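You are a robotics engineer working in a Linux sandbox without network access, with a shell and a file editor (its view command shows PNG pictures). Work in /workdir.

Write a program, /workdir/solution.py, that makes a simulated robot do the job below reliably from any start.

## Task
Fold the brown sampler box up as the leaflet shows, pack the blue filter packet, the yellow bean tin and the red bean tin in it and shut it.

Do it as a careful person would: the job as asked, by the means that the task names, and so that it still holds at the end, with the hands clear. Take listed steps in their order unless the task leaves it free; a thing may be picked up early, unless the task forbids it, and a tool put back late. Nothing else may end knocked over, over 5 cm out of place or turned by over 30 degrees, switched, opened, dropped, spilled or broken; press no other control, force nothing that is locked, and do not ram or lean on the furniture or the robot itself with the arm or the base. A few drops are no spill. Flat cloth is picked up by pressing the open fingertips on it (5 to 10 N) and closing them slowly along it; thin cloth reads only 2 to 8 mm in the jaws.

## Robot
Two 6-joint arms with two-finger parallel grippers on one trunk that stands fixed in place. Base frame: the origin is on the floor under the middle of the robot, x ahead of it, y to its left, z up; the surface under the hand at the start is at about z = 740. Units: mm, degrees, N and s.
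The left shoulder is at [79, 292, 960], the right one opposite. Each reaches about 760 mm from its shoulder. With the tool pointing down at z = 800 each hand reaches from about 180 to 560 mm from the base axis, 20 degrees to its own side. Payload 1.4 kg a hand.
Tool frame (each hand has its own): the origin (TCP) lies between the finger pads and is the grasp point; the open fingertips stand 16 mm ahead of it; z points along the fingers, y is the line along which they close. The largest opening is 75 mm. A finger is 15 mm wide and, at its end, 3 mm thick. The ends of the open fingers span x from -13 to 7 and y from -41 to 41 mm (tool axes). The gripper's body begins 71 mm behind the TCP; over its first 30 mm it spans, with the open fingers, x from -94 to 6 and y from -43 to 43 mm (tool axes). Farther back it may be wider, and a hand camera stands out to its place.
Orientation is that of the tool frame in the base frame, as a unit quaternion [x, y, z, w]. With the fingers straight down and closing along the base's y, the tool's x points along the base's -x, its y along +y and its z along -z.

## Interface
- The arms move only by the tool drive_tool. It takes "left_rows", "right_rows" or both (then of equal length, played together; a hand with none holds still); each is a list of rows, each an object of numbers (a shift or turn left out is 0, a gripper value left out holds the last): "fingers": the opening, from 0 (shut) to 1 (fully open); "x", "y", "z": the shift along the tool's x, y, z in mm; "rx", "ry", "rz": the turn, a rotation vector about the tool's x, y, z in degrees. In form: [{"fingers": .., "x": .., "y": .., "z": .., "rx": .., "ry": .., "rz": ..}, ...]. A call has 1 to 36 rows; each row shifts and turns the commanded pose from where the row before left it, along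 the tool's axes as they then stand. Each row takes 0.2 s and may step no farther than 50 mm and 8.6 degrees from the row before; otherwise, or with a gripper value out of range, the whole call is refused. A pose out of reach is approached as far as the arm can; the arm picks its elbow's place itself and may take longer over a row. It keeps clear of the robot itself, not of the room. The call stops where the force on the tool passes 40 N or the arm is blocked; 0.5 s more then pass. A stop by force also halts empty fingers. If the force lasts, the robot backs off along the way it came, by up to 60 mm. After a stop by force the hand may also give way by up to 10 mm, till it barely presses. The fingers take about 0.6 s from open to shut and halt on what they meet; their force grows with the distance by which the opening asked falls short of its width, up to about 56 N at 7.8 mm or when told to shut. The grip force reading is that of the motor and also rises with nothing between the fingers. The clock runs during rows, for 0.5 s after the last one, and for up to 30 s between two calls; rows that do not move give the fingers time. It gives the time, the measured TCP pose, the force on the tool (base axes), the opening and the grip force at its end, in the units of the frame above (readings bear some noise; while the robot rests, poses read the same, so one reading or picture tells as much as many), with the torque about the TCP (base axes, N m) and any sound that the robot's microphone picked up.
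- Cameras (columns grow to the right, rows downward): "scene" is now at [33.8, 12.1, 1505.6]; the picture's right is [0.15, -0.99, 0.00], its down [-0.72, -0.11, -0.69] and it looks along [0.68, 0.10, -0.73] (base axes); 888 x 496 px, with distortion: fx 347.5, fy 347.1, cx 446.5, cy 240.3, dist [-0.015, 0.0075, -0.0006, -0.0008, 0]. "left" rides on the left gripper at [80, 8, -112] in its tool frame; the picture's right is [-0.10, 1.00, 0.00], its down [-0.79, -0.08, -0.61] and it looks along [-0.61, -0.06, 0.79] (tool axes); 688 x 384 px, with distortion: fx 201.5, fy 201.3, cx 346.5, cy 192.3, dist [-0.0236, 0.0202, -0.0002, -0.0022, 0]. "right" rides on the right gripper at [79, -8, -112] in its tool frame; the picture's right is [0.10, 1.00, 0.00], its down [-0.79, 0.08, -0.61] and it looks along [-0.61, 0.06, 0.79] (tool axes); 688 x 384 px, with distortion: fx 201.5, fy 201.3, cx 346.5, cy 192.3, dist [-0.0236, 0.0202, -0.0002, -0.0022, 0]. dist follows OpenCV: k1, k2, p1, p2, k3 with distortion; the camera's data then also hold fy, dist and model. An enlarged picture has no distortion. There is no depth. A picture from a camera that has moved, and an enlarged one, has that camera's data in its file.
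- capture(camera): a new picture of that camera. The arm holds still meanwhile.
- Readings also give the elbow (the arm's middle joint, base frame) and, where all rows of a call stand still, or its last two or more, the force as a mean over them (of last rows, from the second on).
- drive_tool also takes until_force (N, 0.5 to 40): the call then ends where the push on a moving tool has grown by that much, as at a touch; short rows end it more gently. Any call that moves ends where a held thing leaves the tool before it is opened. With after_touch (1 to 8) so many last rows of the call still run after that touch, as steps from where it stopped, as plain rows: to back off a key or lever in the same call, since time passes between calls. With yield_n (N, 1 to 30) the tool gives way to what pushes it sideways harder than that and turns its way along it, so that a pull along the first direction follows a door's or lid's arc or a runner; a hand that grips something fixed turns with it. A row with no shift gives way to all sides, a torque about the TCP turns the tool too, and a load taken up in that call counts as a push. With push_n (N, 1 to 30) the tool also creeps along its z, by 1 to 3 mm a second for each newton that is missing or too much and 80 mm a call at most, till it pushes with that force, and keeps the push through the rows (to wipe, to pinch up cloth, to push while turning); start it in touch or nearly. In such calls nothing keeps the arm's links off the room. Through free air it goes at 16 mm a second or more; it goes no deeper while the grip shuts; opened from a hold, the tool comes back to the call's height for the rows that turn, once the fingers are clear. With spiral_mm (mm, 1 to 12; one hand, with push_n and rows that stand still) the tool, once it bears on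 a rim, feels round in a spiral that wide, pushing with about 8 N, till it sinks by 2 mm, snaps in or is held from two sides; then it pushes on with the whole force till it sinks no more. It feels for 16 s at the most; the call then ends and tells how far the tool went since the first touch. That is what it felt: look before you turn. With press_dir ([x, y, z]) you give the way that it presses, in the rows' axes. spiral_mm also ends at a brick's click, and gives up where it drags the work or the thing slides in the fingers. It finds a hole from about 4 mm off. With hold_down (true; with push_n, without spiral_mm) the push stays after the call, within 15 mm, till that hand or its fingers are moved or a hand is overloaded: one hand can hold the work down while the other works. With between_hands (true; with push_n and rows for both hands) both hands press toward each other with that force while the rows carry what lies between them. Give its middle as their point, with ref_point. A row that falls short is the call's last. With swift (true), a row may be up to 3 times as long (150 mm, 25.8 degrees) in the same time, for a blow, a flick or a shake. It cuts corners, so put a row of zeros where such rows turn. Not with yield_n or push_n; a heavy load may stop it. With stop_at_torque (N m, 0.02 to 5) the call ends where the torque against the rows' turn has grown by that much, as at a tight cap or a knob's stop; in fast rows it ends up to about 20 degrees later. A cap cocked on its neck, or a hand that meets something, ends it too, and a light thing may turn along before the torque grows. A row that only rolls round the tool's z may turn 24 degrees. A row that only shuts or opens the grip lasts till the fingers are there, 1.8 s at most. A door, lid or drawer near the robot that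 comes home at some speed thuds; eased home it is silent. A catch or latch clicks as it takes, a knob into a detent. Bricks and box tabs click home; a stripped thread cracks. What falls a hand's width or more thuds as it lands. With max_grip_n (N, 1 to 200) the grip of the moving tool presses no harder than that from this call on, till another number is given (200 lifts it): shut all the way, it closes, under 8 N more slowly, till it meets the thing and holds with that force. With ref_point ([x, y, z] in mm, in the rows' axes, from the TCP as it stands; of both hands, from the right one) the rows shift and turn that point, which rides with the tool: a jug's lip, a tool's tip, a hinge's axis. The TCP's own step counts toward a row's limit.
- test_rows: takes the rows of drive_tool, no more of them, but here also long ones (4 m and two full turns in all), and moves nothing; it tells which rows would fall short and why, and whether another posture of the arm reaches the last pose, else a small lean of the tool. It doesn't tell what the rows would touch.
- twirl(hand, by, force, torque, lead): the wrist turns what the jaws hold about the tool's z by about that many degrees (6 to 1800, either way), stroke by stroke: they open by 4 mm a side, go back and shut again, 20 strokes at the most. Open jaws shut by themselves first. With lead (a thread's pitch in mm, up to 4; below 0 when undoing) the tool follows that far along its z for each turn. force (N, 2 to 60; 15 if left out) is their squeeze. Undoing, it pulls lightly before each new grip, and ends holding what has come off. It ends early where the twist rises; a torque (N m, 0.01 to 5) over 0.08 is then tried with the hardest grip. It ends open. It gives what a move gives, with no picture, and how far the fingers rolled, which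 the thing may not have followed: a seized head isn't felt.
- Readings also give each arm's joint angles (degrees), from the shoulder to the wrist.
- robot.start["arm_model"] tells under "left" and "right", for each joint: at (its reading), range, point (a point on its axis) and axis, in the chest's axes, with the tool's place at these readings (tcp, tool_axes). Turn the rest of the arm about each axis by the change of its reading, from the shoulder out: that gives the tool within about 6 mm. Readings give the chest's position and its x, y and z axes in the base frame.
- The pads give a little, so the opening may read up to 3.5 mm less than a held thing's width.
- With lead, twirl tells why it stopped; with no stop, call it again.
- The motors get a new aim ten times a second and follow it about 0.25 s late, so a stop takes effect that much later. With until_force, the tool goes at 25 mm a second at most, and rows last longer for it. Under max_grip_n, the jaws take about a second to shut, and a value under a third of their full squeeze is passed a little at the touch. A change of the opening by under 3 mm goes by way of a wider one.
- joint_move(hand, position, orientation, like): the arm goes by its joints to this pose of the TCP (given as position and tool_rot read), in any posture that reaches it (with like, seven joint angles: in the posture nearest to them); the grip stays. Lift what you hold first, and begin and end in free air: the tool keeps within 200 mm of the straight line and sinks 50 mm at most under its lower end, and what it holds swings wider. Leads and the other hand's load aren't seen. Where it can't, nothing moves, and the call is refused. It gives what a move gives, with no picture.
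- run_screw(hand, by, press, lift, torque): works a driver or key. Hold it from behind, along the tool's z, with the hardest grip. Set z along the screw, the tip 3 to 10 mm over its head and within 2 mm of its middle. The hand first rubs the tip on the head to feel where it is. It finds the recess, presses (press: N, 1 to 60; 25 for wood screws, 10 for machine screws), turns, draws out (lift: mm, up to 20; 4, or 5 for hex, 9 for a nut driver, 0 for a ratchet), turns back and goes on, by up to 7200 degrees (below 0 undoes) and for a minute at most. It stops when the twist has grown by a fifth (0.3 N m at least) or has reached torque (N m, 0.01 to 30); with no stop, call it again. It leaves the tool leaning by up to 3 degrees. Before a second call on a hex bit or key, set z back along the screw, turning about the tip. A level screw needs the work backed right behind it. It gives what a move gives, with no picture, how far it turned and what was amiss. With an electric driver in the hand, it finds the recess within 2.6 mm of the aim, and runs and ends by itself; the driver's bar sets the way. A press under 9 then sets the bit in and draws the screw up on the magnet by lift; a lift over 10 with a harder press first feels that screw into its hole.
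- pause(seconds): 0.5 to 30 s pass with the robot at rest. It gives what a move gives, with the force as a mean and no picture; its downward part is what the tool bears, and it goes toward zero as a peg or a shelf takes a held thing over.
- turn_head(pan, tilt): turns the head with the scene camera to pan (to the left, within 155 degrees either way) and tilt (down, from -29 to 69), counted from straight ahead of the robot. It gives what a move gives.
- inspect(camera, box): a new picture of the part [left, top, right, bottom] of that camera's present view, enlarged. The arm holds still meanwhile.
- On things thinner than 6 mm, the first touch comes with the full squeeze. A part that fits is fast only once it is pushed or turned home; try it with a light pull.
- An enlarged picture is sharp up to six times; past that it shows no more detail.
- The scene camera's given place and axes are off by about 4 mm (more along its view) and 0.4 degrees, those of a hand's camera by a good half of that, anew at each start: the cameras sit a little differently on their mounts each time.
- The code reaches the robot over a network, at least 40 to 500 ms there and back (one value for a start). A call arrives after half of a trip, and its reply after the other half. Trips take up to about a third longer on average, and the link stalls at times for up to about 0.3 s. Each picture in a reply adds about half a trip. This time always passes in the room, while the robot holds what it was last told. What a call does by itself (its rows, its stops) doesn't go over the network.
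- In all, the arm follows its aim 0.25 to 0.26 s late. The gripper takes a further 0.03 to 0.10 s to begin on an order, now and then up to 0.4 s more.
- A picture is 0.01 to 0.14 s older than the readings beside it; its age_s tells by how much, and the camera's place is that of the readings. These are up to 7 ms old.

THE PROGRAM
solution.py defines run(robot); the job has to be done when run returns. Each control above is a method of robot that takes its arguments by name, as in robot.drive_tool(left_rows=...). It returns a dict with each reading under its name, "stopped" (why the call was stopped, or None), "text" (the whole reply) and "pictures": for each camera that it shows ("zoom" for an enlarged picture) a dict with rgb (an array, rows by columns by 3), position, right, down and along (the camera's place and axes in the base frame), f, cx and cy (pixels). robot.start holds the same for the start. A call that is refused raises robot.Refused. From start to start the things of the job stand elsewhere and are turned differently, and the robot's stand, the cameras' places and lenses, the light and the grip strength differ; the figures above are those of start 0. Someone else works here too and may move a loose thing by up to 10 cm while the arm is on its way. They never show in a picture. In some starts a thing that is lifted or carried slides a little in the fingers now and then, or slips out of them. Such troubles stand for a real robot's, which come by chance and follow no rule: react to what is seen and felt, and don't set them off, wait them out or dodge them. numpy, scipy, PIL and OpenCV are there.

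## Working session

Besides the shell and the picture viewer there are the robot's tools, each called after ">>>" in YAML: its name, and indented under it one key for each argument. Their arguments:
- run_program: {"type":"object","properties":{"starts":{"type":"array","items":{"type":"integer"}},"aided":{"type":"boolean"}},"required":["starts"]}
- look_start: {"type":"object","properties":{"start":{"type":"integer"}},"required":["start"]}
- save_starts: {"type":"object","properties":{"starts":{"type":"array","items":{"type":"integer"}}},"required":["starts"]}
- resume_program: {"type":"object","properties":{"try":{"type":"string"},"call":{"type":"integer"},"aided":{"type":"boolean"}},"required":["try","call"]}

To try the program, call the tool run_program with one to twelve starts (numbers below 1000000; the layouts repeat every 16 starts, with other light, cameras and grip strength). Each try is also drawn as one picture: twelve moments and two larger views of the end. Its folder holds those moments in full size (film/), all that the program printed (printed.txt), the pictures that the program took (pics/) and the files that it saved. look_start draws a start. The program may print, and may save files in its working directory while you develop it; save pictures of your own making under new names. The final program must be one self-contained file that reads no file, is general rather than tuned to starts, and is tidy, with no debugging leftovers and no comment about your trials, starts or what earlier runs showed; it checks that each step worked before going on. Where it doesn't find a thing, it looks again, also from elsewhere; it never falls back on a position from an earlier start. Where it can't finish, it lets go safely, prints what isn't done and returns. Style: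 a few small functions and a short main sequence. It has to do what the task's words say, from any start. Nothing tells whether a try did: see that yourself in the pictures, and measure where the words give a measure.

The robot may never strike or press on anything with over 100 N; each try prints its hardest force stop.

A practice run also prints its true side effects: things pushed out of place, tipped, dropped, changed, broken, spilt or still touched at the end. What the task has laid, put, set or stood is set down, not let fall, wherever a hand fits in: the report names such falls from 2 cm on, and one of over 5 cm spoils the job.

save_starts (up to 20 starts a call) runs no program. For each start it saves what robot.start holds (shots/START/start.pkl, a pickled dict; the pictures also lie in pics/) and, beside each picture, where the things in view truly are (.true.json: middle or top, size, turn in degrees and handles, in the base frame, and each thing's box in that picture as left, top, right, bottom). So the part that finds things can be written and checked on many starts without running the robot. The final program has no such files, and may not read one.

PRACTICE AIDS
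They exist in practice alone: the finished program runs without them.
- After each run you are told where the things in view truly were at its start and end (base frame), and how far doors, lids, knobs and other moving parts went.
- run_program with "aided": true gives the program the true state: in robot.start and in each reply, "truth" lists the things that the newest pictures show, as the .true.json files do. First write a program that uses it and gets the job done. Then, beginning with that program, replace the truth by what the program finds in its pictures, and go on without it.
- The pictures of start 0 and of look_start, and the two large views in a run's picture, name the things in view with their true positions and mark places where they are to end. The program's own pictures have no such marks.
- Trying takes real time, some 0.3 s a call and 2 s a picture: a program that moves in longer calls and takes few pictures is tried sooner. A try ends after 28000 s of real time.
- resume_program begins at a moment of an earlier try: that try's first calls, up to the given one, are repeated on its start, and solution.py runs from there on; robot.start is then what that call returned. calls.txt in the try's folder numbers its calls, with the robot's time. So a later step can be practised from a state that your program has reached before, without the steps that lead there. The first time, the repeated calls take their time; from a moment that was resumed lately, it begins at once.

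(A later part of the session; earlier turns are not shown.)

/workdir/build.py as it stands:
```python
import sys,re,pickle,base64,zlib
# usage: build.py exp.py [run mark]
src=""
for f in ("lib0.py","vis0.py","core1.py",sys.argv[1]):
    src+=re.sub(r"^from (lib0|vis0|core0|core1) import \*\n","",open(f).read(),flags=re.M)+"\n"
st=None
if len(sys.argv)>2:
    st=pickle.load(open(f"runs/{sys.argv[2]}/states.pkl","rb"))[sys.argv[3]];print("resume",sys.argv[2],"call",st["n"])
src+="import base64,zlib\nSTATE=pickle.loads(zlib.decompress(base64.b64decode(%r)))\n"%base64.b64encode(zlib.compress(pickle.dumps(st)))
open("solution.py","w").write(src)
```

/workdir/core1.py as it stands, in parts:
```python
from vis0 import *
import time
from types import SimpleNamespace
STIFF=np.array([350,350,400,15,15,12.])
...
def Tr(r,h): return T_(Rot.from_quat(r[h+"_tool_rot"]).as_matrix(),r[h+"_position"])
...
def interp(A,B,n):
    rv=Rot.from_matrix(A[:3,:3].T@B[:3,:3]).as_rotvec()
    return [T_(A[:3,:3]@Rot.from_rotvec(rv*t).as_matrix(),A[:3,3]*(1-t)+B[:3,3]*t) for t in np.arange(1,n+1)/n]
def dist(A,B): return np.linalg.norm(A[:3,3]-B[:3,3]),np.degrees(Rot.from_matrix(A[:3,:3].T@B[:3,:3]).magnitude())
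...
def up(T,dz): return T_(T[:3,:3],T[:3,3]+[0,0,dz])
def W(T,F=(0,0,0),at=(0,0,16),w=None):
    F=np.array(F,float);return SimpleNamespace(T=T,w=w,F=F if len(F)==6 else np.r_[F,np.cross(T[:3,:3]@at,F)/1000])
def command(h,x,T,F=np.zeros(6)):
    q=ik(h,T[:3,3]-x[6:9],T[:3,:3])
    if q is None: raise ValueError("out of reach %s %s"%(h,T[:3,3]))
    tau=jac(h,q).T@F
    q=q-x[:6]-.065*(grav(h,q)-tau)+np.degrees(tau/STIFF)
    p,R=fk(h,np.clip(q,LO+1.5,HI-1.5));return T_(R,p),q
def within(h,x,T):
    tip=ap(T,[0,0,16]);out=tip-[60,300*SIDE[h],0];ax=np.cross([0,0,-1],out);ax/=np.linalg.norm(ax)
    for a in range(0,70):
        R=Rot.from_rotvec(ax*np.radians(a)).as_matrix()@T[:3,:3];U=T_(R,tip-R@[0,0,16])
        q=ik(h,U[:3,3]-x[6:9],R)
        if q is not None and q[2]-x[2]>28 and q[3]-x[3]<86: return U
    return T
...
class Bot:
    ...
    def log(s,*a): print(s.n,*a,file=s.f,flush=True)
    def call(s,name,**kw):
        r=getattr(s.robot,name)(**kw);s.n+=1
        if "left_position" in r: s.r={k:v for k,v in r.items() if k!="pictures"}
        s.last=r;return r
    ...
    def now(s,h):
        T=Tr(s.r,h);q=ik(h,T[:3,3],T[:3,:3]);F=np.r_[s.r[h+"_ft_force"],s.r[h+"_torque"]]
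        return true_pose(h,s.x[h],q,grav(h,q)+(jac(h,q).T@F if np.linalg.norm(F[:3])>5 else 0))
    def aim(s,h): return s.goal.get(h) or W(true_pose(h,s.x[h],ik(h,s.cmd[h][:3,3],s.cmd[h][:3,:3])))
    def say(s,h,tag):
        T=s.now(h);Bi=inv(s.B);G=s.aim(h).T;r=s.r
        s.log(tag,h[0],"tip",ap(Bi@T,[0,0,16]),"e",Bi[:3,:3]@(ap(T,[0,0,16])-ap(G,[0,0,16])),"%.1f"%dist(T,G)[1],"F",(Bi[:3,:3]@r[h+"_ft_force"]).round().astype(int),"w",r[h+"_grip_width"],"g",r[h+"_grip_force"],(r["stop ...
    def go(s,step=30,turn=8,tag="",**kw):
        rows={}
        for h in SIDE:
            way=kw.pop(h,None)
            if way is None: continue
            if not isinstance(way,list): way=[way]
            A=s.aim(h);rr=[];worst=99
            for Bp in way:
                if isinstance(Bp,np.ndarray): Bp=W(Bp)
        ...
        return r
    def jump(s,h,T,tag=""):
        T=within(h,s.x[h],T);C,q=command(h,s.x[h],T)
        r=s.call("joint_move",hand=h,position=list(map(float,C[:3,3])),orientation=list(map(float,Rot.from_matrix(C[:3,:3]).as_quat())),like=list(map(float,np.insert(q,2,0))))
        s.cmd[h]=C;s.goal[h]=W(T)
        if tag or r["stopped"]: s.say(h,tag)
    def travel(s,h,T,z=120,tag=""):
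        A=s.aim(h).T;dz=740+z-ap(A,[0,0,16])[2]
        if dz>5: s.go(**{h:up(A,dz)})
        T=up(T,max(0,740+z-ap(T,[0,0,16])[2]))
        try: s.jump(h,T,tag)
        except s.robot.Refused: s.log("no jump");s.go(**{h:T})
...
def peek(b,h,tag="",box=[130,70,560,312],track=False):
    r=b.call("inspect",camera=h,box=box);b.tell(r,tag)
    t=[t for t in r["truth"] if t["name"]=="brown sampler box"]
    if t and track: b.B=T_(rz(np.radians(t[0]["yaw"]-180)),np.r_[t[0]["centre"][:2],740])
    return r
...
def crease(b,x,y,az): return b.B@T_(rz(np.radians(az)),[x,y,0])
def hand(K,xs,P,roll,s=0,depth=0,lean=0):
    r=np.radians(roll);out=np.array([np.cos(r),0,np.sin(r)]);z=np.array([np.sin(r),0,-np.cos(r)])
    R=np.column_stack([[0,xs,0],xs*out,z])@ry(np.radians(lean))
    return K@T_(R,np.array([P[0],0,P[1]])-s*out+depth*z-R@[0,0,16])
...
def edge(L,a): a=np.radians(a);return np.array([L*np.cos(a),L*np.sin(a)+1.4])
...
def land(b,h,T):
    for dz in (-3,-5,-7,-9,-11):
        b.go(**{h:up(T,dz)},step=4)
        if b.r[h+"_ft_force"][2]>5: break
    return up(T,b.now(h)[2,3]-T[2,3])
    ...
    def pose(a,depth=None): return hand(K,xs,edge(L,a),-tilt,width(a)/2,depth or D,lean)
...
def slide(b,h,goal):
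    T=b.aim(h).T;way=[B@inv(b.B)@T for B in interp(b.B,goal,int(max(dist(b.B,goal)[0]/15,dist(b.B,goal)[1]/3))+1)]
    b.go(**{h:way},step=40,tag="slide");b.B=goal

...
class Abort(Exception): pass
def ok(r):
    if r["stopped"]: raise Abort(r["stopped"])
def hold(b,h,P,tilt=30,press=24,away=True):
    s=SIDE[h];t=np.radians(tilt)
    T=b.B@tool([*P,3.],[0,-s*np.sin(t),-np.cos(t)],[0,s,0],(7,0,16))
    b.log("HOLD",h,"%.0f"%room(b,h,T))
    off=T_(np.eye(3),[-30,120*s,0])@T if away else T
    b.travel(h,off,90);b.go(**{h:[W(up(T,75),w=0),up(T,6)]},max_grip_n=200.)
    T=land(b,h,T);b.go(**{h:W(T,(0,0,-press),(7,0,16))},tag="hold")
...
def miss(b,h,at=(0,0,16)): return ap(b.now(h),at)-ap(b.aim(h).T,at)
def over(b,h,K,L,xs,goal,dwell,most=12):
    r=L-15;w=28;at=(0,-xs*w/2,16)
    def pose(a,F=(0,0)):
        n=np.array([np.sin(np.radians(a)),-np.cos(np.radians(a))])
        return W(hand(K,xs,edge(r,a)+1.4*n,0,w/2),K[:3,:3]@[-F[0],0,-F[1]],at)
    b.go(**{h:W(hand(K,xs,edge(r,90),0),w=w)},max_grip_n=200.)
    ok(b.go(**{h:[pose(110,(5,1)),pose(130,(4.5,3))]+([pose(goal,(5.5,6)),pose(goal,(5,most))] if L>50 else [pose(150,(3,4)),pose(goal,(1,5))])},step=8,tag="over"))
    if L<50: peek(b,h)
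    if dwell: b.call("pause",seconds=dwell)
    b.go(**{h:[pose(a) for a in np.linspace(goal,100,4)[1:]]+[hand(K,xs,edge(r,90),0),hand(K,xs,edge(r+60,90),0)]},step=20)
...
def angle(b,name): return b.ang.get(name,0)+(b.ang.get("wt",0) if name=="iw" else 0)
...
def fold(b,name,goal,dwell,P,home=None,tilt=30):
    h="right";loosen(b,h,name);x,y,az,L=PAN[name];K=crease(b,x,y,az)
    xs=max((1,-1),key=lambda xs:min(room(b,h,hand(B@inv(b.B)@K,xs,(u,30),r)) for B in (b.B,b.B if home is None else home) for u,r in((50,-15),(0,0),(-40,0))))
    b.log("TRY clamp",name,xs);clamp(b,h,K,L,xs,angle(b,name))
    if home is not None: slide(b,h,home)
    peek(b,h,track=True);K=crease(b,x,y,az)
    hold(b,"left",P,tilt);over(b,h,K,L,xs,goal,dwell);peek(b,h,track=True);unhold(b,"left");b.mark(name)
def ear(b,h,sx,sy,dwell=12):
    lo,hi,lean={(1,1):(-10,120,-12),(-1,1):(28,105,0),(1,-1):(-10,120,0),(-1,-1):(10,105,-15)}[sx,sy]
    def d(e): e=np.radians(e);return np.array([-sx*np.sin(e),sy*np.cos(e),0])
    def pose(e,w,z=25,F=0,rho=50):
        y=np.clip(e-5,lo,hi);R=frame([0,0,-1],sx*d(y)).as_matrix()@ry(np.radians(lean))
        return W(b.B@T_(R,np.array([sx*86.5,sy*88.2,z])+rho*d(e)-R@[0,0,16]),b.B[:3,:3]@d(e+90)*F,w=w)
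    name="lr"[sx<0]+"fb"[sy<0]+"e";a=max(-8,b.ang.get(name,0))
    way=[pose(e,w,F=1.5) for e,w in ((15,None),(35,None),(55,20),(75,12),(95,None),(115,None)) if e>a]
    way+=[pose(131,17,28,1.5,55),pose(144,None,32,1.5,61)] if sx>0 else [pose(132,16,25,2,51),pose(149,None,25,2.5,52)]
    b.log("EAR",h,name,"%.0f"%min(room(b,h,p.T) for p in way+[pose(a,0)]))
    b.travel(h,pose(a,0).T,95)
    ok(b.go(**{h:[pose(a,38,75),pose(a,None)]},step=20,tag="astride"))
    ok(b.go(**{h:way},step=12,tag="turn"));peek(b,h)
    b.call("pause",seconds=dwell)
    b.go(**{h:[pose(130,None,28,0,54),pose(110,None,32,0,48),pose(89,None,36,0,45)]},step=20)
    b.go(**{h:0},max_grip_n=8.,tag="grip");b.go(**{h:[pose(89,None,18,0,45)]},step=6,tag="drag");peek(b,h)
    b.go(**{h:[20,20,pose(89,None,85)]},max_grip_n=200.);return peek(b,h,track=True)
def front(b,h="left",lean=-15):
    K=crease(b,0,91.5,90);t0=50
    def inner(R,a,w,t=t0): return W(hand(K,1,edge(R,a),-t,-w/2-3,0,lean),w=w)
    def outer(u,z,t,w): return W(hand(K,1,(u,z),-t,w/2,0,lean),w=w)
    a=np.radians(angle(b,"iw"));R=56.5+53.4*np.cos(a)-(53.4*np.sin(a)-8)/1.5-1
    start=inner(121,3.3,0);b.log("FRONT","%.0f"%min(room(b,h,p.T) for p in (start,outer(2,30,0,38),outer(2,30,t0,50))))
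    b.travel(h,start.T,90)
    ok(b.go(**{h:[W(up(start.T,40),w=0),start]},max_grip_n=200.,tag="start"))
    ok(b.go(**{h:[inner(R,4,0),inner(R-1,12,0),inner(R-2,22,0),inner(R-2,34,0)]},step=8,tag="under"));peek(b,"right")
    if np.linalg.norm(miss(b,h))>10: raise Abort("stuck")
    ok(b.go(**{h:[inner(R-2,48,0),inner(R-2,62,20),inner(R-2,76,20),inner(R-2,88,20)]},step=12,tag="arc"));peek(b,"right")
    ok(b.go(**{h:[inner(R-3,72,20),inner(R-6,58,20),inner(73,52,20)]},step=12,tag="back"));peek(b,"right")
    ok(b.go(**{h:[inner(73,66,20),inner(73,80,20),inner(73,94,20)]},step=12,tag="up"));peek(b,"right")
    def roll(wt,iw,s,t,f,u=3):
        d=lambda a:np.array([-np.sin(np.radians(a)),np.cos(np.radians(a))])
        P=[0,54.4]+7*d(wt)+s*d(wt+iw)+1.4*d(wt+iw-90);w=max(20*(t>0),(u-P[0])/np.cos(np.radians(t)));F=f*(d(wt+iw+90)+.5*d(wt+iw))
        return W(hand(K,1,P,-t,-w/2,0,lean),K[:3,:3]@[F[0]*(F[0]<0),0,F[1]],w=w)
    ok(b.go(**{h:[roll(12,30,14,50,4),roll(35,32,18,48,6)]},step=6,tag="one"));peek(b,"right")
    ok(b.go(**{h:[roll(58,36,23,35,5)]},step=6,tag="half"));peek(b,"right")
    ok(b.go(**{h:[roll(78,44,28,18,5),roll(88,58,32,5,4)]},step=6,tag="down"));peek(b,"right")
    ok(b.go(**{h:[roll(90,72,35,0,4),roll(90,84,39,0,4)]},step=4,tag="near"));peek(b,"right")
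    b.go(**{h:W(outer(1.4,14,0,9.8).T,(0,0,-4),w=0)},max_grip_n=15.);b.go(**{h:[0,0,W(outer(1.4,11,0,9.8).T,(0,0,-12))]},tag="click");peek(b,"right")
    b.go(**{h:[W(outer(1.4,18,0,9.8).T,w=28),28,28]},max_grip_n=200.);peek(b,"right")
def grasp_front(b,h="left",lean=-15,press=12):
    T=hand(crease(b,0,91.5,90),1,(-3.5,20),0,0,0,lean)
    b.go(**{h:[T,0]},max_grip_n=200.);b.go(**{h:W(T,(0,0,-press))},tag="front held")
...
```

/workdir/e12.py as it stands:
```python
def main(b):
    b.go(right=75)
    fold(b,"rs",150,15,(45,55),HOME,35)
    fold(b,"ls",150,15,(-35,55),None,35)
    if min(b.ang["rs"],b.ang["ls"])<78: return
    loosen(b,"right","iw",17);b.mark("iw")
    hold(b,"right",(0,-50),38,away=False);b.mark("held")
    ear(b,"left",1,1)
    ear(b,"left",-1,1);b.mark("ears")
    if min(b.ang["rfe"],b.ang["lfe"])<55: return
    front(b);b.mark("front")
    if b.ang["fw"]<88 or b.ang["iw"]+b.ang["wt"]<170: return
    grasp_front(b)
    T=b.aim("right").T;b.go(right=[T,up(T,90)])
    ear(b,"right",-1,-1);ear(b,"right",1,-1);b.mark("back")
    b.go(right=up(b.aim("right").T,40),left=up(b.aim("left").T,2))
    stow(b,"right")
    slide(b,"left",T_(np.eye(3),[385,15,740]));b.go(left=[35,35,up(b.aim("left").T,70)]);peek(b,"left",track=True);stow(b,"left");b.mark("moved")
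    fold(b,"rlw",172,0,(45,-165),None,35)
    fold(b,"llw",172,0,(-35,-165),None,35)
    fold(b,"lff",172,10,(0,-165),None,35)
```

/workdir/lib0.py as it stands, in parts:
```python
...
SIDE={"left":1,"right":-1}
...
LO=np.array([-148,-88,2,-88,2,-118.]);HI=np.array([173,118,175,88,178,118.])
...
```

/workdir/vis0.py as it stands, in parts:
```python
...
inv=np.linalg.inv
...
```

```bash
cd /workdir; python3 - <<'EOF'
s=open("core1.py").read()
a=s.index('    def go(s,step=30');e=s.index("    def jump(s,h,T")
s=s[:a]+'''    def plan(s,h,way,step,turn):
        A=s.aim(h);out=[];worst=99
        for Bp in way if isinstance(way,list) else [way]:
            if isinstance(Bp,np.ndarray): Bp=W(Bp)
            if not isinstance(Bp,SimpleNamespace): Bp=W(A.T,A.F,w=Bp)
            d,a=dist(A.T,Bp.T);n=int(max(1,np.ceil(d/step),np.ceil(a/turn),np.abs(A.F-Bp.F)[:3].max()/5))
            for i,T in enumerate(interp(A.T,Bp.T,n)):
                C,q=command(h,s.x[h],within(h,s.x[h],T),A.F+(Bp.F-A.F)*(i+1)/n);worst=min(worst,(q-LO).min(),(HI-q).min())
                out.append((C,Bp.w if i==0 else None))
            A=Bp
        if worst<1: s.log("LIMIT",h,"%.1f"%worst)
        s.goal[h]=A;return out
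    def go(s,step=30,turn=8,tag="",**kw):
        plans={h:s.plan(h,kw.pop(h),step,turn) for h in SIDE if h in kw};hands=list(plans)
        n=max(map(len,plans.values()));done=0
        while done<n:
            rows={h:[] for h in plans};index=[]
            while done<n and len(index)<32:
                to={h:p[min(done,len(p)-1)] for h,p in plans.items()}
                k=int(max(max(np.divide(dist(s.cmd[h],C),(49,8.5))) for h,(C,w) in to.items()))+1
                for h,(C,w) in to.items():
                    for T in interp(s.cmd[h],C,k):
                        D=inv(s.cmd[h])@T;s.cmd[h]=T
                        rows[h].append(dict(zip(("x","y","z","rx","ry","rz"),map(float,np.r_[D[:3,3],np.degrees(Rot.from_matrix(D[:3,:3]).as_rotvec())]))))
                    if w is not None and done<len(plans[h]): rows[h][-k]["fingers"]=float(np.clip(w/75,0,1))
                done+=1;index+=[done]*k
            r=s.call("drive_tool",**{h+"_rows":v for h,v in rows.items()},**kw)
            odd=[l[:200] for l in r["text"].split("\\n") if not l.startswith(("t:","left_","right_","chest","head pan","left joints allow","right joints allow","stop"))]
            if odd: s.log("   TEXT",odd)
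            why=r["stopped"] or ""
            if "left the tool" in why:
                s.log("   LEFT",why[:60]);row=re.search(r"row (\\d+)",why);done=min(index[int(row[1])-1] if row else n,n-1)
                for h in SIDE: plans.setdefault(h,[(s.cmd[h],None)]);s.cmd[h]=Tr(r,h)
            elif why or "out of reach" in r["text"]:
                for k in (SIDE if why else rows): s.cmd[k]=Tr(r,k);s.goal[k]=W(s.now(k))
                tag+="!";break
        if tag:
            for h in hands: s.say(h,tag)
        return r
'''+s[e:]
s=s.replace("import time\n","import time,re\n")
a=s.index('def front(b,h');e=s.index("def grasp_front")
s=s[:a]+'''def front(b,h="left",lean=-15):
    K=crease(b,0,91.5,90);t0=50
    def inner(R,a,w,t=t0): return W(hand(K,1,edge(R,a),-t,-w/2-3,0,lean),w=w)
    def outer(u,z,t,w): return W(hand(K,1,(u,z),-t,w/2,0,lean),w=w)
    a=np.radians(angle(b,"iw"));R=56.5+53.4*np.cos(a)-(53.4*np.sin(a)-8)/1.5-1
    T=outer(124,0,t0,6).T
    b.travel(h,T,90)
    ok(b.go(**{h:[W(up(T,40),w=0),up(T,5)]},max_grip_n=200.))
    dz=land(b,h,T)[2,3]-T[2,3];b.log("FRONT dz %.1f"%dz);K=up(K,dz)
    ok(b.go(**{h:[inner(120,3.3,0),inner(R,4,0),inner(R-1,12,0),inner(R-2,22,0),inner(R-2,34,0)]},step=8,tag="under"));peek(b,"right")
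    if np.linalg.norm(miss(b,h))>10: raise Abort("stuck")
    ok(b.go(**{h:[inner(R-2,48,0),inner(R-2,62,20),inner(R-2,76,20),inner(R-2,88,20),inner(R-3,72,20),inner(R-6,58,20),inner(69,52,20),inner(69,66,20),inner(69,80,20),inner(69,94,20)]},step=12,tag="up"));peek(b,"right")
    def roll(wt,iw,s,t,f,u=1.4):
        d=lambda a:np.array([-np.sin(np.radians(a)),np.cos(np.radians(a))])
        P=[0,54.4]+7*d(wt)+s*d(wt+iw)+1.4*d(wt+iw-90);w=max(20*(t>0),(u-P[0])/np.cos(np.radians(t)));F=f*(d(wt+iw+90)+.3*d(wt+iw))
        return W(hand(K,1,P,-t,-w/2,0,lean),K[:3,:3]@[min(F[0],-2),0,F[1]],w=w)
    ok(b.go(**{h:[roll(12,28,10,50,6),roll(35,28,9,50,9)]},step=4,tag="one"));peek(b,"right")
    ok(b.go(**{h:[roll(60,30,8,48,13)]},step=4,tag="half"));peek(b,"right")
    ok(b.go(**{h:[roll(85,35,9,44,15)]},step=4,tag="flat"));peek(b,"right")
    ok(b.go(**{h:[roll(92,42,15,34,10),roll(92,55,23,16,7)]},step=5,tag="down"));peek(b,"right")
    ok(b.go(**{h:[roll(92,70,31,0,5),roll(92,82,37,0,4)]},step=4,tag="near"));peek(b,"right")
    b.go(**{h:W(outer(1.4,15,0,9.8).T,(0,0,-4),w=0)},max_grip_n=15.);b.go(**{h:[0,0,W(outer(1.4,12,0,9.8).T,(0,0,-12))]},tag="click");peek(b,"right")
    b.go(**{h:[W(outer(1.4,18,0,9.8).T,w=28),28,28]},max_grip_n=200.);peek(b,"right")
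'''+s[e:]
s=s.replace("dwell,most=12","dwell,most=13")
open("core1.py","w").write(s)
EOF
python3 build.py e12.py 006_start6 cal
```

```text
resume 006_start6 call 48
```

>>> resume_program:
  try: "006_start6"
  call: 48
  aided: true

```text
start 6: the program ran to its end; ended at 248 s after 85 calls; force stops 1, the hardest at 40 N; side effects: none; picture: runs/046_start6/film.png
truly, at the start (base frame, mm): brown sampler box middle [429.0, -128.0, 741.0], turned 177.0 degrees; blue filter packet middle [647.0, -15.0, 749.0], turned -3.0 degrees; brown sampler box inside top [429.0, -130.0, 743.0], turned 177.0 degrees; yellow bean tin middle [262.0, 92.0, 750.0], turned 103.0 degrees; red bean tin middle [657.0, 79.0, 750.0], turned -140.0 degrees; brown sampler box right side middle [316.0, -122.0, 741.0], turned to 0.0 degrees (shut 90.0, open 0.0); brown sampler box right back ear middle [310.0, -239.0, 741.0], turned to 0.0 degrees (shut 90.0, open 0.0); brown sampler box back wall middle [423.0, -246.0, 741.0], turned to -0.0 degrees (shut 90.0, open 0.0); brown sampler box right front ear middle [323.0, -5.0, 741.0], turned to -0.0 degrees (shut 90.0, open 0.0); brown sampler box front wall middle [436.0, -10.0, 741.0], turned to -0.0 degrees (shut 90.0, open 0.0); brown sampler box left side middle [542.0, -135.0, 741.0], turned to 0.0 degrees (shut 90.0, open 0.0); brown sampler box left back ear middle [535.0, -252.0, 741.0], turned to 0.0 degrees (shut 90.0, open 0.0); brown sampler box right lid wing middle [313.0, -357.0, 741.0], turned to 0.0 degrees (shut 90.0, open 0.0); brown sampler box inner wall middle [439.0, 49.0, 741.0], turned to -0.0 degrees (shut 90.0, open 0.0); brown sampler box wall top middle [438.0, 20.0, 741.0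], turned to -0.0 degrees (shut 90.0, open 0.0); brown sampler box lid middle [416.0, -359.0, 741.0], turned to 0.0 degrees (shut 90.0, open 0.0)
truly, at the end (base frame, mm): brown sampler box middle [396.0, -94.0, 741.0], turned -179.0 degrees; blue filter packet middle [647.0, -15.0, 749.0], turned -3.0 degrees; brown sampler box inside top [396.0, -95.0, 743.0], turned -179.0 degrees; yellow bean tin middle [262.0, 92.0, 750.0], turned 103.0 degrees; red bean tin middle [657.0, 79.0, 750.0], turned -140.0 degrees; brown sampler box left side middle [483.0, -92.0, 768.0], turned to 87.8 degrees (shut 90.0, open 0.0); brown sampler box left back ear middle [493.0, -208.0, 768.0], turned to -13.9 degrees (shut 90.0, open 0.0); brown sampler box back wall middle [399.0, -212.0, 742.0], turned to 0.3 degrees (shut 90.0, open 0.0); brown sampler box left front ear middle [488.0, 25.0, 768.0], turned to -14.0 degrees (shut 90.0, open 0.0); brown sampler box right side middle [302.0, -96.0, 767.0], turned to 74.4 degrees (shut 90.0, open 0.0); brown sampler box left lid wing middle [504.0, -326.0, 742.0], turned to 0.6 degrees (shut 90.0, open 0.0); brown sampler box right back ear middle [305.0, -213.0, 767.0], turned to 0.1 degrees (shut 90.0, open 0.0); brown sampler box lid middle [401.0, -325.0, 742.0], turned to -0.3 degrees (shut 90.0, open 0.0); brown sampler box front wall middle [393.0, 25.0, 742.0], turned to 0.2 degrees (shut 90.0, open 0.0); brown sampler box wall top middle [393.0, 54.0, 742.0], turned to -0.0 degrees (shut 90.0, open 0.0); brown sampler box right front ear middle [300.0, 22.0, 767.0], turned to 0.0 degrees (shut 90.0, open 0.0)
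truly, parts that move: brown sampler box right side turns from 90 (shut) to 0 (open) degrees: 0 at the start, 0 to 127.3 on the way, 74.4 at the end; brown sampler box right back ear turns from 90 (shut) to 0 (open) degrees: 0 at the start, 0 to 0.1 on the way, 0.1 at the end; brown sampler box back wall turns from 90 (shut) to 0 (open) degrees: -0 at the start, -1.5 to 0.6 on the way, 0.3 at the end; brown sampler box right front ear turns from 90 (shut) to 0 (open) degrees: -0 at the start, -0 to -0 on the way, 0 at the end; brown sampler box front wall turns from 90 (shut) to 0 (open) degrees: -0 at the start, -0 to 1.4 on the way, 0.2 at the end; brown sampler box left side turns from 90 (shut) to 0 (open) degrees: 0 at the start, 0 to 147.4 on the way, 87.8 at the end; brown sampler box left back ear turns from 90 (shut) to 0 (open) degrees: 0 at the start, -30.2 to 0.1 on the way, -13.9 at the end; brown sampler box right lid wing turns from 90 (shut) to 0 (open) degrees: 0 at the start, 0 to 0 on the way, 0 at the end
```

```bash
cd /workdir; ./lg "MARK ears" | grep -v -e raise -e " clamp " | sed 's/lbe=-[0-9.]* //; s/rbe=-[0-9.]* //; s/[lr]fe=[89][0-9.]* //g'
```

```text
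(no output)
```

```bash
cd /workdir; ./lg | head -24; for r in 037 040 041 042 043 044 045 046; do grep -A3 -e " clamp r" runs/${r}_start6/log.txt | grep SEE | cut -c1-120; done;  grep -h " over" runs/04[2-6]_start6/log.txt | cut -c1-100
```

```text
49 TRY pinch rs
59    SEE  rs=14.4 | [-1.2  0.4  1. ] 0 0
59 TRY pinch rs
68    SEE  rs=27.7 | [ 6.  -0.7  1. ] 0 0
68 TRY clamp rs 1
71 grip r tip [-109.7  -54.5   11.3] e [3.9 0.5 3.6] 1.0 F [-3  2 10] w 20.2 g 16.0 
72 raise r tip [-82.8 -55.6  36.5] e [ 3.7 -0.6  1.9] 1.1 F [-3 -1  1] w 2.9 g 24.7 
73 clamp r tip [-82.4 -55.2  36.2] e [ 4.1 -0.2  1.6] 1.2 F [1 2 0] w 2.1 g 52.1 
74 slide r tip [-130.4  -26.3   33.2] e [ 3.8  1.8 -1.3] 0.9 F [2 1 0] w 2.1 g 52.5 
75    SEE  ls=1.3 rs=88.0 | [6. 1. 2.] -1 0
75 HOLD left 57
83 hold l tip [42.7 50.1  1.6] e [-2.3  0.8 -0.3] 0.9 F [-1  2 26] w 0.0 g 39.8 
84 ! r tip [-90.9 -57.4  32.6] e [0. 0. 0.] 0.0 F [0 0 0] w 28.5 g 0.8 stopped in row 1 (left hand): the force on the tool passed i
85 over r tip [-40.2 -54.9  19.6] e [ 0.   0.1 -2. ] 0.1 F [-5 -1  9] w 28.6 g 1.8 
88    SEE  ls=1.1 rs=75.2 | [18.  -0.7  1. ] 3 0
90 MARK rs t 160 real 157
90 TRY pinch ls
102    SEE  llw=0.7 ls=16.2 rs=74.8 | [-3.   0.1  1. ] 0 0
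102 TRY pinch ls
114    SEE  llw=0.7 ls=30.1 rs=74.5 | [-4.   0.1  1. ] 0 0
114 TRY clamp ls 1
117 grip r tip [107.9 -60.2  21.5] e [-4.8 -0.2 13.1] 1.1 F [ 3 -2 12] w 10.3 g 18.1 
118 raise r tip [ 83.8 -58.6  32.9] e [-2.7  1.4 -0.5] 1.2 F [ 5  1 -1] w 2.6 g 21.9 
119 clamp r tip [ 83.1 -58.7  32.7] e [-3.4  1.3 -0.7] 1.2 F [ 3  0 -1] w 2.0 g 52.4 
75    SEE  ls=1.3 rs=88.2 | [ 6. -1.  2.] -1 0
123    SEE  ls=88.1 rs=82.4 | [-7.   1.9  2. ] 0 0
75    SEE  ls=1.3 rs=88.2 | [6. 0. 2.] -1 0
123    SEE  ls=86.8 rs=82.6 | [-4.  1.  4.] 0 2
76    SEE  ls=1.3 rs=87.5 | [5. 1. 3.] -1 1
126    SEE  ls=88.2 rbe=-19.8 rfe=-19.8 rs=88.6 | [-6.1  2.9  2. ] 0 0
76    SEE  ls=1.4 rs=87.6 | [4. 1. 3.] -1 1
121    SEE  ls=87.1 rbe=-14.2 rfe=-14.3 rs=87.1 | [-5.  0.  3.] 0 1
75    SEE  ls=1.3 rs=87.9 | [ 7. -1.  3.] -1 1
119    SEE  ls=87.0 rbe=-12.3 rfe=-12.3 rs=86.0 | [-5.   1.9  4. ] 0 1
76    SEE  ls=1.3 rs=88.0 | [7. 1. 2.] -1 0
120    SEE  ls=87.9 rbe=-14.7 rfe=-14.8 rs=87.1 | [-5.   0.9  2. ] 0 0
76    SEE  ls=1.2 rs=87.7 | [7. 2. 2.] -1 0
121    SEE  llw=0.8 ls=86.4 rbe=-7.1 rfe=-7.2 rs=84.5 | [-5.   2.1  4. ] 0 2
75    SEE  ls=1.3 rs=88.0 | [6. 1. 2.] -1 0
120    SEE  ls=86.4 rs=74.4 | [-4.9  2.2  5. ] 0 2
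86 over r tip [-37.9 -54.8  25.1] e [2.3 0.2 3.5] 0.5 F [-3  0 18] w 28.2 g 0.5 
129 over r tip [ 39.5 -60.4  24. ] e [-0.8 -0.4  2.3] 0.5 F [ 3 -2 17] w 28.1 g 1.2 
84 over r tip [-39.5 -54.8  24.9] e [0.8 0.2 3.3] 0.3 F [-2  1 15] w 28.5 g 0.5 
127 over r tip [ 38.8 -61.2  23.4] e [-1.5 -1.2  1.8] 0.5 F [ 1 -3 18] w 28.3 g 1.3 
86 over r tip [-38.5 -55.5  24.8] e [ 1.8 -0.5  3.2] 0.5 F [-5  0 21] w 28.1 g 1.7 
128 over r tip [ 39.8 -60.8  24. ] e [-0.5 -0.8  2.3] 0.5 F [ 4 -1 15] w 28.1 g 1.3 
86 over r tip [-32.2 -54.1  25.2] e [8.1 0.9 3.6] 2.1 F [-2  0 16] w 28.1 g 0.8 
129 over r tip [ 38.9 -61.2  23.3] e [-1.4 -1.2  1.7] 0.4 F [ 2 -2 16] w 28.3 g 1.0 
85 over r tip [-40.2 -54.9  19.6] e [ 0.   0.1 -2. ] 0.1 F [-5 -1  9] w 28.6 g 1.8 
128 over r tip [ 39.7 -61.1  23.6] e [-0.6 -1.1  2. ] 0.4 F [ 3 -2 15] w 28.5 g 2.0 
```

```bash
cd /workdir; python3 - <<'EOF'
s=open("core1.py").read()
s=s.replace("n=max(map(len,plans.values()));done=0","n=max(map(len,plans.values()));done=0;again=3")
s=s.replace('''            if "left the tool" in why:
''','''            if again and why and ("left the tool" in why or not any(h+" hand" in why for h in hands)):
                again-=1
''')
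s=s.replace("def hold(b,h,P,tilt=30,press=24","def hold(b,h,P,tilt=30,press=22")
s=s.replace('''    if home is not None: slide(b,h,home)
''','''    if home is not None: slide(b,h,home)
    b.go(**{h:up(b.aim(h).T,-3)})
''')
open("core1.py","w").write(s)
EOF
python3 build.py e12.py 006_start6 cal
```

```text
resume 006_start6 call 48
```

>>> resume_program:
  try: "006_start6"
  call: 48
  aided: true

```text
start 6: the program ran to its end; ended at 412 s after 176 calls; force stops 0; side effects: sampler is still touched; sampler front is still touched; sampler inner is still touched; picture: runs/047_start6/film.png
truly, at the start (base frame, mm): brown sampler box middle [429.0, -128.0, 741.0], turned 177.0 degrees; blue filter packet middle [647.0, -15.0, 749.0], turned -3.0 degrees; brown sampler box inside top [429.0, -130.0, 743.0], turned 177.0 degrees; yellow bean tin middle [262.0, 92.0, 750.0], turned 103.0 degrees; red bean tin middle [657.0, 79.0, 750.0], turned -140.0 degrees; brown sampler box right side middle [316.0, -122.0, 741.0], turned to 0.0 degrees (shut 90.0, open 0.0); brown sampler box right back ear middle [310.0, -239.0, 741.0], turned to 0.0 degrees (shut 90.0, open 0.0); brown sampler box back wall middle [423.0, -246.0, 741.0], turned to -0.0 degrees (shut 90.0, open 0.0); brown sampler box right front ear middle [323.0, -5.0, 741.0], turned to -0.0 degrees (shut 90.0, open 0.0); brown sampler box front wall middle [436.0, -10.0, 741.0], turned to -0.0 degrees (shut 90.0, open 0.0); brown sampler box left side middle [542.0, -135.0, 741.0], turned to 0.0 degrees (shut 90.0, open 0.0); brown sampler box left back ear middle [535.0, -252.0, 741.0], turned to 0.0 degrees (shut 90.0, open 0.0); brown sampler box right lid wing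 middle [313.0, -357.0, 741.0], turned to 0.0 degrees (shut 90.0, open 0.0); brown sampler box inner wall middle [439.0, 49.0, 741.0], turned to -0.0 degrees (shut 90.0, open 0.0); brown sampler box wall top middle [438.0, 20.0, 741.0], turned to -0.0 degrees (shut 90.0, open 0.0); brown sampler box lid middle [416.0, -359.0, 741.0], turned to 0.0 degrees (shut 90.0, open 0.0)
truly, at the end (base frame, mm): brown sampler box middle [372.0, -96.0, 741.0], turned -179.0 degrees; blue filter packet middle [647.0, -15.0, 749.0], turned -3.0 degrees; brown sampler box inside top [372.0, -98.0, 743.0], turned -179.0 degrees; yellow bean tin middle [262.0, 92.0, 750.0], turned 103.0 degrees; red bean tin middle [657.0, 79.0, 750.0], turned -140.0 degrees; brown sampler box inner wall middle [371.0, -19.0, 774.0], turned to 101.2 degrees (shut 90.0, open 0.0); brown sampler box front wall middle [371.0, -4.0, 768.0], turned to 88.4 degrees (shut 90.0, open 0.0); brown sampler box wall top middle [371.0, -6.0, 797.0], turned to 56.5 degrees (shut 90.0, open 0.0); brown sampler box right front ear middle [313.0, -9.0, 769.0], turned to 89.5 degrees (shut 90.0, open 0.0); brown sampler box left front ear middle [429.0, -7.0, 769.0], turned to 89.5 degrees (shut 90.0, open 0.0); brown sampler box back wall middle [374.0, -215.0, 741.0], turned to 0.1 degrees (shut 90.0, open 0.0); brown sampler box left side middle [459.0, -95.0, 768.0], turned to 88.4 degrees (shut 90.0, open 0.0); brown sampler box right side middle [285.0, -97.0, 768.0], turned to 88.3 degrees (shut 90.0, open 0.0); brown sampler box right back ear middle [279.0, -214.0, 768.0], turned to -15.1 degrees (shut 90.0, open 0.0); brown sampler box left back ear middle [470.0, -211.0, 768.0], turned to -18.7 degrees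 (shut 90.0, open 0.0); brown sampler box lid middle [375.0, -328.0, 742.0], turned to -0.1 degrees (shut 90.0, open 0.0)
truly, parts that move: brown sampler box right side turns from 90 (shut) to 0 (open) degrees: 0 at the start, 0 to 147.7 on the way, 88.3 at the end; brown sampler box right back ear turns from 90 (shut) to 0 (open) degrees: 0 at the start, -31.8 to 0.1 on the way, -15.1 at the end; brown sampler box back wall turns from 90 (shut) to 0 (open) degrees: -0 at the start, -0.4 to 0.3 on the way, 0.1 at the end; brown sampler box right front ear turns from 90 (shut) to 0 (open) degrees: -0 at the start, -31.8 to 146.2 on the way, 89.5 at the end; brown sampler box front wall turns from 90 (shut) to 0 (open) degrees: -0 at the start, -0.2 to 91.6 on the way, 88.4 at the end; brown sampler box left side turns from 90 (shut) to 0 (open) degrees: 0 at the start, 0 to 149.4 on the way, 88.4 at the end; brown sampler box left back ear turns from 90 (shut) to 0 (open) degrees: 0 at the start, -39.1 to 0.1 on the way, -18.7 at the end; brown sampler box right lid wing turns from 90 (shut) to 0 (open) degrees: 0 at the start, 0 to 0.5 on the way, 0.5 at the end
```

```bash
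cd /workdir; ./lg "MARK ears" | grep -v -e raise -e " clamp " | sed 's/lbe=-[0-9.]* //; s/rbe=-[0-9.]* //; s/[lr]fe=[89][0-9.]* //g'
```

```text
193 MARK ears t 374 real 494
200 FRONT dz -7.6
201 under l tip [ -0.7 173.2  40.2] e [-0.7  1.9 -3.8] 0.8 F [ 0  1 -4] w 0.1 g 39.6 
202    SEE  fw=13.7 iw=26.8 ls=89.2 rs=88.3 wt=11.7 | [0. 0. 1.] 0 0
203 up l tip [-0.8 96.8 53.5] e [-0.8  1.8  0.8] 0.3 F [-2  3  2] w 19.7 g 0.0 
204    SEE  fw=86.7 iw=22.7 ls=84.5 rs=86.5 wt=10.0 | [0. 0. 1.] 0 0
205 one l tip [-0.8 86.6 52.5] e [-0.8  0.   2.3] 0.9 F [-2 10 10] w 20.1 g 0.7 
206    SEE  fw=91.6 iw=31.0 lfe=104.3 ls=84.2 rfe=114.2 rs=85.9 wt=22.1 | [0. 0. 1.] 0 0
207 half l tip [-0.2 83.7 46. ] e [-0.2 -1.4  2.9] 1.0 F [ 0  4 12] w 23.6 g 3.5 
208    SEE  fw=91.2 iw=33.2 ls=84.0 rfe=106.5 rs=85.9 wt=53.4 | [0. 0. 1.] 0 0
209 flat l tip [-0.2 82.2 45.1] e [-0.2 -2.3  9.1] 2.9 F [ 2 11 22] w 24.2 g 5.1 
210    SEE  fw=91.1 iw=36.1 ls=84.5 rfe=103.8 rs=85.8 wt=60.0 | [0. 0. 1.] 0 0
211    LEFT stopped in row 5 (left hand): the held thing left the tool; 
212    LEFT stopped in row 1 (left hand): the held thing left the tool; 
213    LEFT stopped in row 2 (left hand): the held thing left the tool; 
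214 down l tip [-2.7 81.  24.7] e [-2.7 -0.9 -0.1] 0.6 F [0 3 5] w 21.1 g 2.0 
215    SEE  fw=87.3 iw=85.7 ls=88.4 rs=88.4 wt=63.1 | [-1.  0.  1.] 0 0
216    LEFT stopped in row 2 (left hand): the held thing left the tool; 
217    LEFT stopped in row 3 (left hand): the held thing left the tool; 
218 near l tip [-5.2 88.1 11.5] e [-5.2  2.   1.6] 1.0 F [-4  6  5] w 14.4 g 3.5 
219    SEE  fw=90.4 iw=106.9 ls=88.4 rs=88.4 wt=66.6 | [-3.  5.  1.] 1 0
221 click l tip [-0.7 88.8 13.9] e [-0.7  0.8  9.5] 0.3 F [ 0  1 26] w 8.6 g 33.3 
222    SEE  fw=90.3 iw=111.9 ls=88.4 rs=88.4 wt=68.1 | [-3.  5.  1.] 1 0
224    SEE  fw=88.4 iw=101.2 ls=88.4 rs=88.3 wt=56.5 | [-3.  5.  1.] 1 0
224 MARK front t 412 real 568
```

```bash
cd /workdir; python3 - <<'EOF'
s=open("core1.py").read()
a=s.index('    def roll(wt,iw,s,t,f,u=1.4)');e=s.index("    b.go(**{h:W(outer(1.4,15,0,9.8).T")
s=s[:a]+'''    def roll(wt,iw,s,t,f,u=0,out=0):
        d=lambda a:np.array([-np.sin(np.radians(a)),np.cos(np.radians(a))])
        P=[u,54.4]+7*d(wt)+s*d(wt+iw)+1.4*d(wt+iw-90);w=max(20*(t>0),(u+1.4-P[0])/np.cos(np.radians(t)));F=f*d(wt+iw+90)
        return W(hand(K,1,P,-t,-w/2,0,lean),K[:3,:3]@[min(F[0],0)+out,0,F[1]],w=w)
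    ok(b.go(**{h:[roll(12,28,11,50,5),roll(35,28,10,48,7)]},step=4,tag="one"));peek(b,"right")
    ok(b.go(**{h:[roll(55,32,9,42,11,1),roll(45,25,9,40,4,5)]},step=4,tag="half"));peek(b,"right")
    ok(b.go(**{h:[roll(60,30,8,38,12,3)]},step=4,tag="press"));peek(b,"right")
    ok(b.go(**{h:[roll(85,35,9,36,15,2)]},step=4,tag="flat"));peek(b,"right")
    ok(b.go(**{h:[roll(92,42,15,28,10,2),roll(92,55,23,14,7,2)]},step=5,tag="down"));peek(b,"right")
    ok(b.go(**{h:[roll(92,70,31,0,5,2),roll(92,82,36,0,4,1)]},step=4,tag="near"));peek(b,"right")
'''+s[e:]
s=s.replace("again=3","again=6")
s=s.replace("[pose(131,17,28,1.5,55),pose(144,None,32,1.5,61)]","[pose(132,17,28,2,55),pose(147,None,32,2.3,62)]").replace("[pose(132,16,25,2,51),pose(149,None,25,2.5,52)]","[pose(132,16,25,2.5,51),pose(152,None,25,3,52)]")
s=s.replace("pose(89,None,","pose(93,None,")
s=s.replace("outer(1.4,15,0,9.8)","outer(1.4,18,0,9.8)").replace("outer(1.4,12,0,9.8)","outer(1.4,17,0,9.8)").replace("outer(1.4,18,0,9.8).T,w=28","outer(1.4,22,0,9.8).T,w=28")
open("core1.py","w").write(s)
EOF
sed -i 's/-e press /-e " press r" /' lg; python3 build.py e12.py 006_start6 cal
```

```text
resume 006_start6 call 48
```

>>> resume_program:
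  try: "006_start6"
  call: 48
  aided: true

```text
start 6: the program ran to its end; ended at 411 s after 174 calls; force stops 0; side effects: sampler is still touched; sampler front is still touched; sampler inner is still touched; picture: runs/048_start6/film.png
truly, at the start (base frame, mm): brown sampler box middle [429.0, -128.0, 741.0], turned 177.0 degrees; blue filter packet middle [647.0, -15.0, 749.0], turned -3.0 degrees; brown sampler box inside top [429.0, -130.0, 743.0], turned 177.0 degrees; yellow bean tin middle [262.0, 92.0, 750.0], turned 103.0 degrees; red bean tin middle [657.0, 79.0, 750.0], turned -140.0 degrees; brown sampler box right side middle [316.0, -122.0, 741.0], turned to 0.0 degrees (shut 90.0, open 0.0); brown sampler box right back ear middle [310.0, -239.0, 741.0], turned to 0.0 degrees (shut 90.0, open 0.0); brown sampler box back wall middle [423.0, -246.0, 741.0], turned to -0.0 degrees (shut 90.0, open 0.0); brown sampler box right front ear middle [323.0, -5.0, 741.0], turned to -0.0 degrees (shut 90.0, open 0.0); brown sampler box front wall middle [436.0, -10.0, 741.0], turned to -0.0 degrees (shut 90.0, open 0.0); brown sampler box left side middle [542.0, -135.0, 741.0], turned to 0.0 degrees (shut 90.0, open 0.0); brown sampler box left back ear middle [535.0, -252.0, 741.0], turned to 0.0 degrees (shut 90.0, open 0.0); brown sampler box right lid wing middle [313.0, -357.0, 741.0], turned to 0.0 degrees (shut 90.0, open 0.0); brown sampler box inner wall middle [439.0, 49.0, 741.0], turned to -0.0 degrees (shut 90.0, open 0.0); brown sampler box wall top middle [438.0, 20.0, 741.0], turned to -0.0 degrees (shut 90.0, open 0.0); brown sampler box lid middle [416.0, -359.0, 741.0], turned to 0.0 degrees (shut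 90.0, open 0.0)
truly, at the end (base frame, mm): brown sampler box middle [376.0, -113.0, 741.0], turned 179.0 degrees; blue filter packet middle [647.0, -15.0, 749.0], turned -3.0 degrees; brown sampler box inside top [376.0, -115.0, 743.0], turned 179.0 degrees; yellow bean tin middle [262.0, 92.0, 750.0], turned 103.0 degrees; red bean tin middle [657.0, 79.0, 750.0], turned -140.0 degrees; brown sampler box inner wall middle [378.0, -39.0, 770.0], turned to 59.3 degrees (shut 90.0, open 0.0); brown sampler box front wall middle [378.0, -21.0, 768.0], turned to 88.7 degrees (shut 90.0, open 0.0); brown sampler box wall top middle [378.0, -24.0, 794.0], turned to 95.8 degrees (shut 90.0, open 0.0); brown sampler box right front ear middle [321.0, -24.0, 768.0], turned to 89.5 degrees (shut 90.0, open 0.0); brown sampler box left front ear middle [435.0, -26.0, 768.0], turned to 89.5 degrees (shut 90.0, open 0.0); brown sampler box back wall middle [374.0, -232.0, 741.0], turned to 0.1 degrees (shut 90.0, open 0.0); brown sampler box right side middle [290.0, -112.0, 768.0], turned to 90.1 degrees (shut 90.0, open 0.0); brown sampler box left side middle [463.0, -115.0, 768.0], turned to 90.1 degrees (shut 90.0, open 0.0); brown sampler box right back ear middle [281.0, -228.0, 768.0], turned to -13.9 degrees (shut 90.0, open 0.0); brown sampler box left back ear middle [469.0, -231.0, 768.0], turned to -16.7 degrees (shut 90.0, open 0.0); brown sampler box lid middle [372.0, -345.0, 742.0], turned to -0.1 degrees (shut 90.0, open 0.0)
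truly, parts that move: brown sampler box right side turns from 90 (shut) to 0 (open) degrees: 0 at the start, 0 to 147.3 on the way, 90.1 at the end; brown sampler box right back ear turns from 90 (shut) to 0 (open) degrees: 0 at the start, -29.8 to 0.1 on the way, -13.9 at the end; brown sampler box back wall turns from 90 (shut) to 0 (open) degrees: -0 at the start, -0.4 to 0.3 on the way, 0.1 at the end; brown sampler box right front ear turns from 90 (shut) to 0 (open) degrees: -0 at the start, -29.9 to 148.8 on the way, 89.5 at the end; brown sampler box front wall turns from 90 (shut) to 0 (open) degrees: -0 at the start, -1 to 91 on the way, 88.7 at the end; brown sampler box left side turns from 90 (shut) to 0 (open) degrees: 0 at the start, 0 to 148.5 on the way, 90.1 at the end; brown sampler box left back ear turns from 90 (shut) to 0 (open) degrees: 0 at the start, -35 to 0.1 on the way, -16.7 at the end; brown sampler box right lid wing turns from 90 (shut) to 0 (open) degrees: 0 at the start, 0 to 0.4 on the way, 0.4 at the end
```

```bash
cd /workdir; ./lg "MARK ears" | grep -v -e raise -e " clamp " | sed 's/lbe=-[0-9.]* //; s/rbe=-[0-9.]* //; s/[lr]fe=[89][0-9.]* //g'
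```

```text
193 MARK ears t 374 real 523
200 FRONT dz -7.7
201 under l tip [ -1.  173.2  39.9] e [-1.   2.1 -3.8] 1.1 F [ 0  2 -3] w 0.3 g 39.5 
202    SEE  fw=13.8 iw=28.3 ls=88.7 rs=88.1 wt=9.8 | [-0.  0.  1.] 0 0
203 up l tip [-0.8 97.2 53.5] e [-0.8  2.2  0.9] 0.3 F [-2  3  2] w 19.8 g 0.0 
204    SEE  fw=86.7 iw=24.0 ls=88.1 rs=88.1 wt=7.8 | [-0.  0.  1.] 0 0
205 one l tip [-0.4 89.3 53. ] e [-0.4  3.3  2.4] 0.5 F [-1 10 12] w 20.2 g 0.9 
206    SEE  fw=90.9 iw=29.6 lfe=101.7 ls=87.8 rfe=101.9 rs=87.8 wt=18.8 | [-0.  0.  1.] 0 0
207 half l tip [-1.3 87.8 51.4] e [-1.3 -3.4  1.9] 0.8 F [1 2 4] w 20.0 g 0.6 
208    SEE  fw=90.6 iw=26.8 ls=87.8 rs=87.8 wt=37.2 | [-0.  0.  1.] 0 0
209 press l tip [-1.1 85.9 48.5] e [-1.1 -2.4  3.1] 1.3 F [-1  1 13] w 20.4 g 3.6 
210    SEE  fw=90.6 iw=30.7 ls=87.8 rs=87.7 wt=57.5 | [-0.  0.  1.] 0 0
211 flat l tip [-1.4 84.7 38.5] e [-1.4 -1.8  0.6] 1.2 F [ 0  0 11] w 21.9 g 3.5 
212    SEE  fw=90.4 iw=33.1 ls=90.3 rs=90.4 wt=96.8 | [-0.  0.  1.] 0 0
213 down l tip [-1.9 80.7 30.3] e [-1.9 -3.2  5.1] 1.4 F [-3  3  9] w 21.3 g 3.3 
214    SEE  fw=90.2 iw=43.0 ls=90.2 rs=90.3 wt=96.9 | [-0.  0.  1.] 0 0
215    LEFT stopped in row 2 (left hand): the held thing left the tool; 
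216 near l tip [ 0.4 81.4 29.8] e [ 0.4 -5.7 19.1] 2.1 F [-4  6 25] w 17.1 g 32.6 
217    SEE  fw=88.9 iw=63.7 ls=90.2 rs=90.1 wt=96.4 | [-0.  1.  1.] 0 0
219 click l tip [-1.5 82.9 25. ] e [-1.5 -5.1 15.7] 1.7 F [-1  2 31] w 17.8 g 18.5 
220    SEE  fw=88.9 iw=64.0 ls=90.2 rs=90.1 wt=96.2 | [-0.  1.  1.] 0 0
222    SEE  fw=88.7 iw=59.3 ls=90.1 rs=90.1 wt=95.8 | [-0.  1.  1.] 0 0
222 MARK front t 411 real 633
```

```bash
cd /workdir; python3 - <<'EOF'
s=open("core1.py").read()
a=s.index('    ok(b.go(**{h:[roll(92,42,15,28,10,2)');e=s.index("def grasp_front")
s=s[:a]+'''    ok(b.go(**{h:[roll(92,35,18,26,7,2),roll(92,40,30,12,4,2),roll(92,46,42,0,2,2)]},step=5,tag="down"));peek(b,"right")
    ok(b.go(**{h:[outer(2.5,z,0,w) for z,w in ((22,35),(21,31),(20,27),(19,23),(19,19),(19,15))]},tag="near"));peek(b,"right")
    b.go(**{h:W(outer(1.4,19,0,9.8).T,w=0)},max_grip_n=15.);b.go(**{h:[0,0,W(outer(1.4,17,0,9.8).T,(0,0,-8))]},tag="click");peek(b,"right")
    b.go(**{h:[W(outer(1.4,22,0,9.8).T,w=28),28,28]},max_grip_n=200.);peek(b,"right")
'''+s[e:]
open("core1.py","w").write(s)
EOF
python3 build.py e12.py 006_start6 cal
```

```text
resume 006_start6 call 48
```

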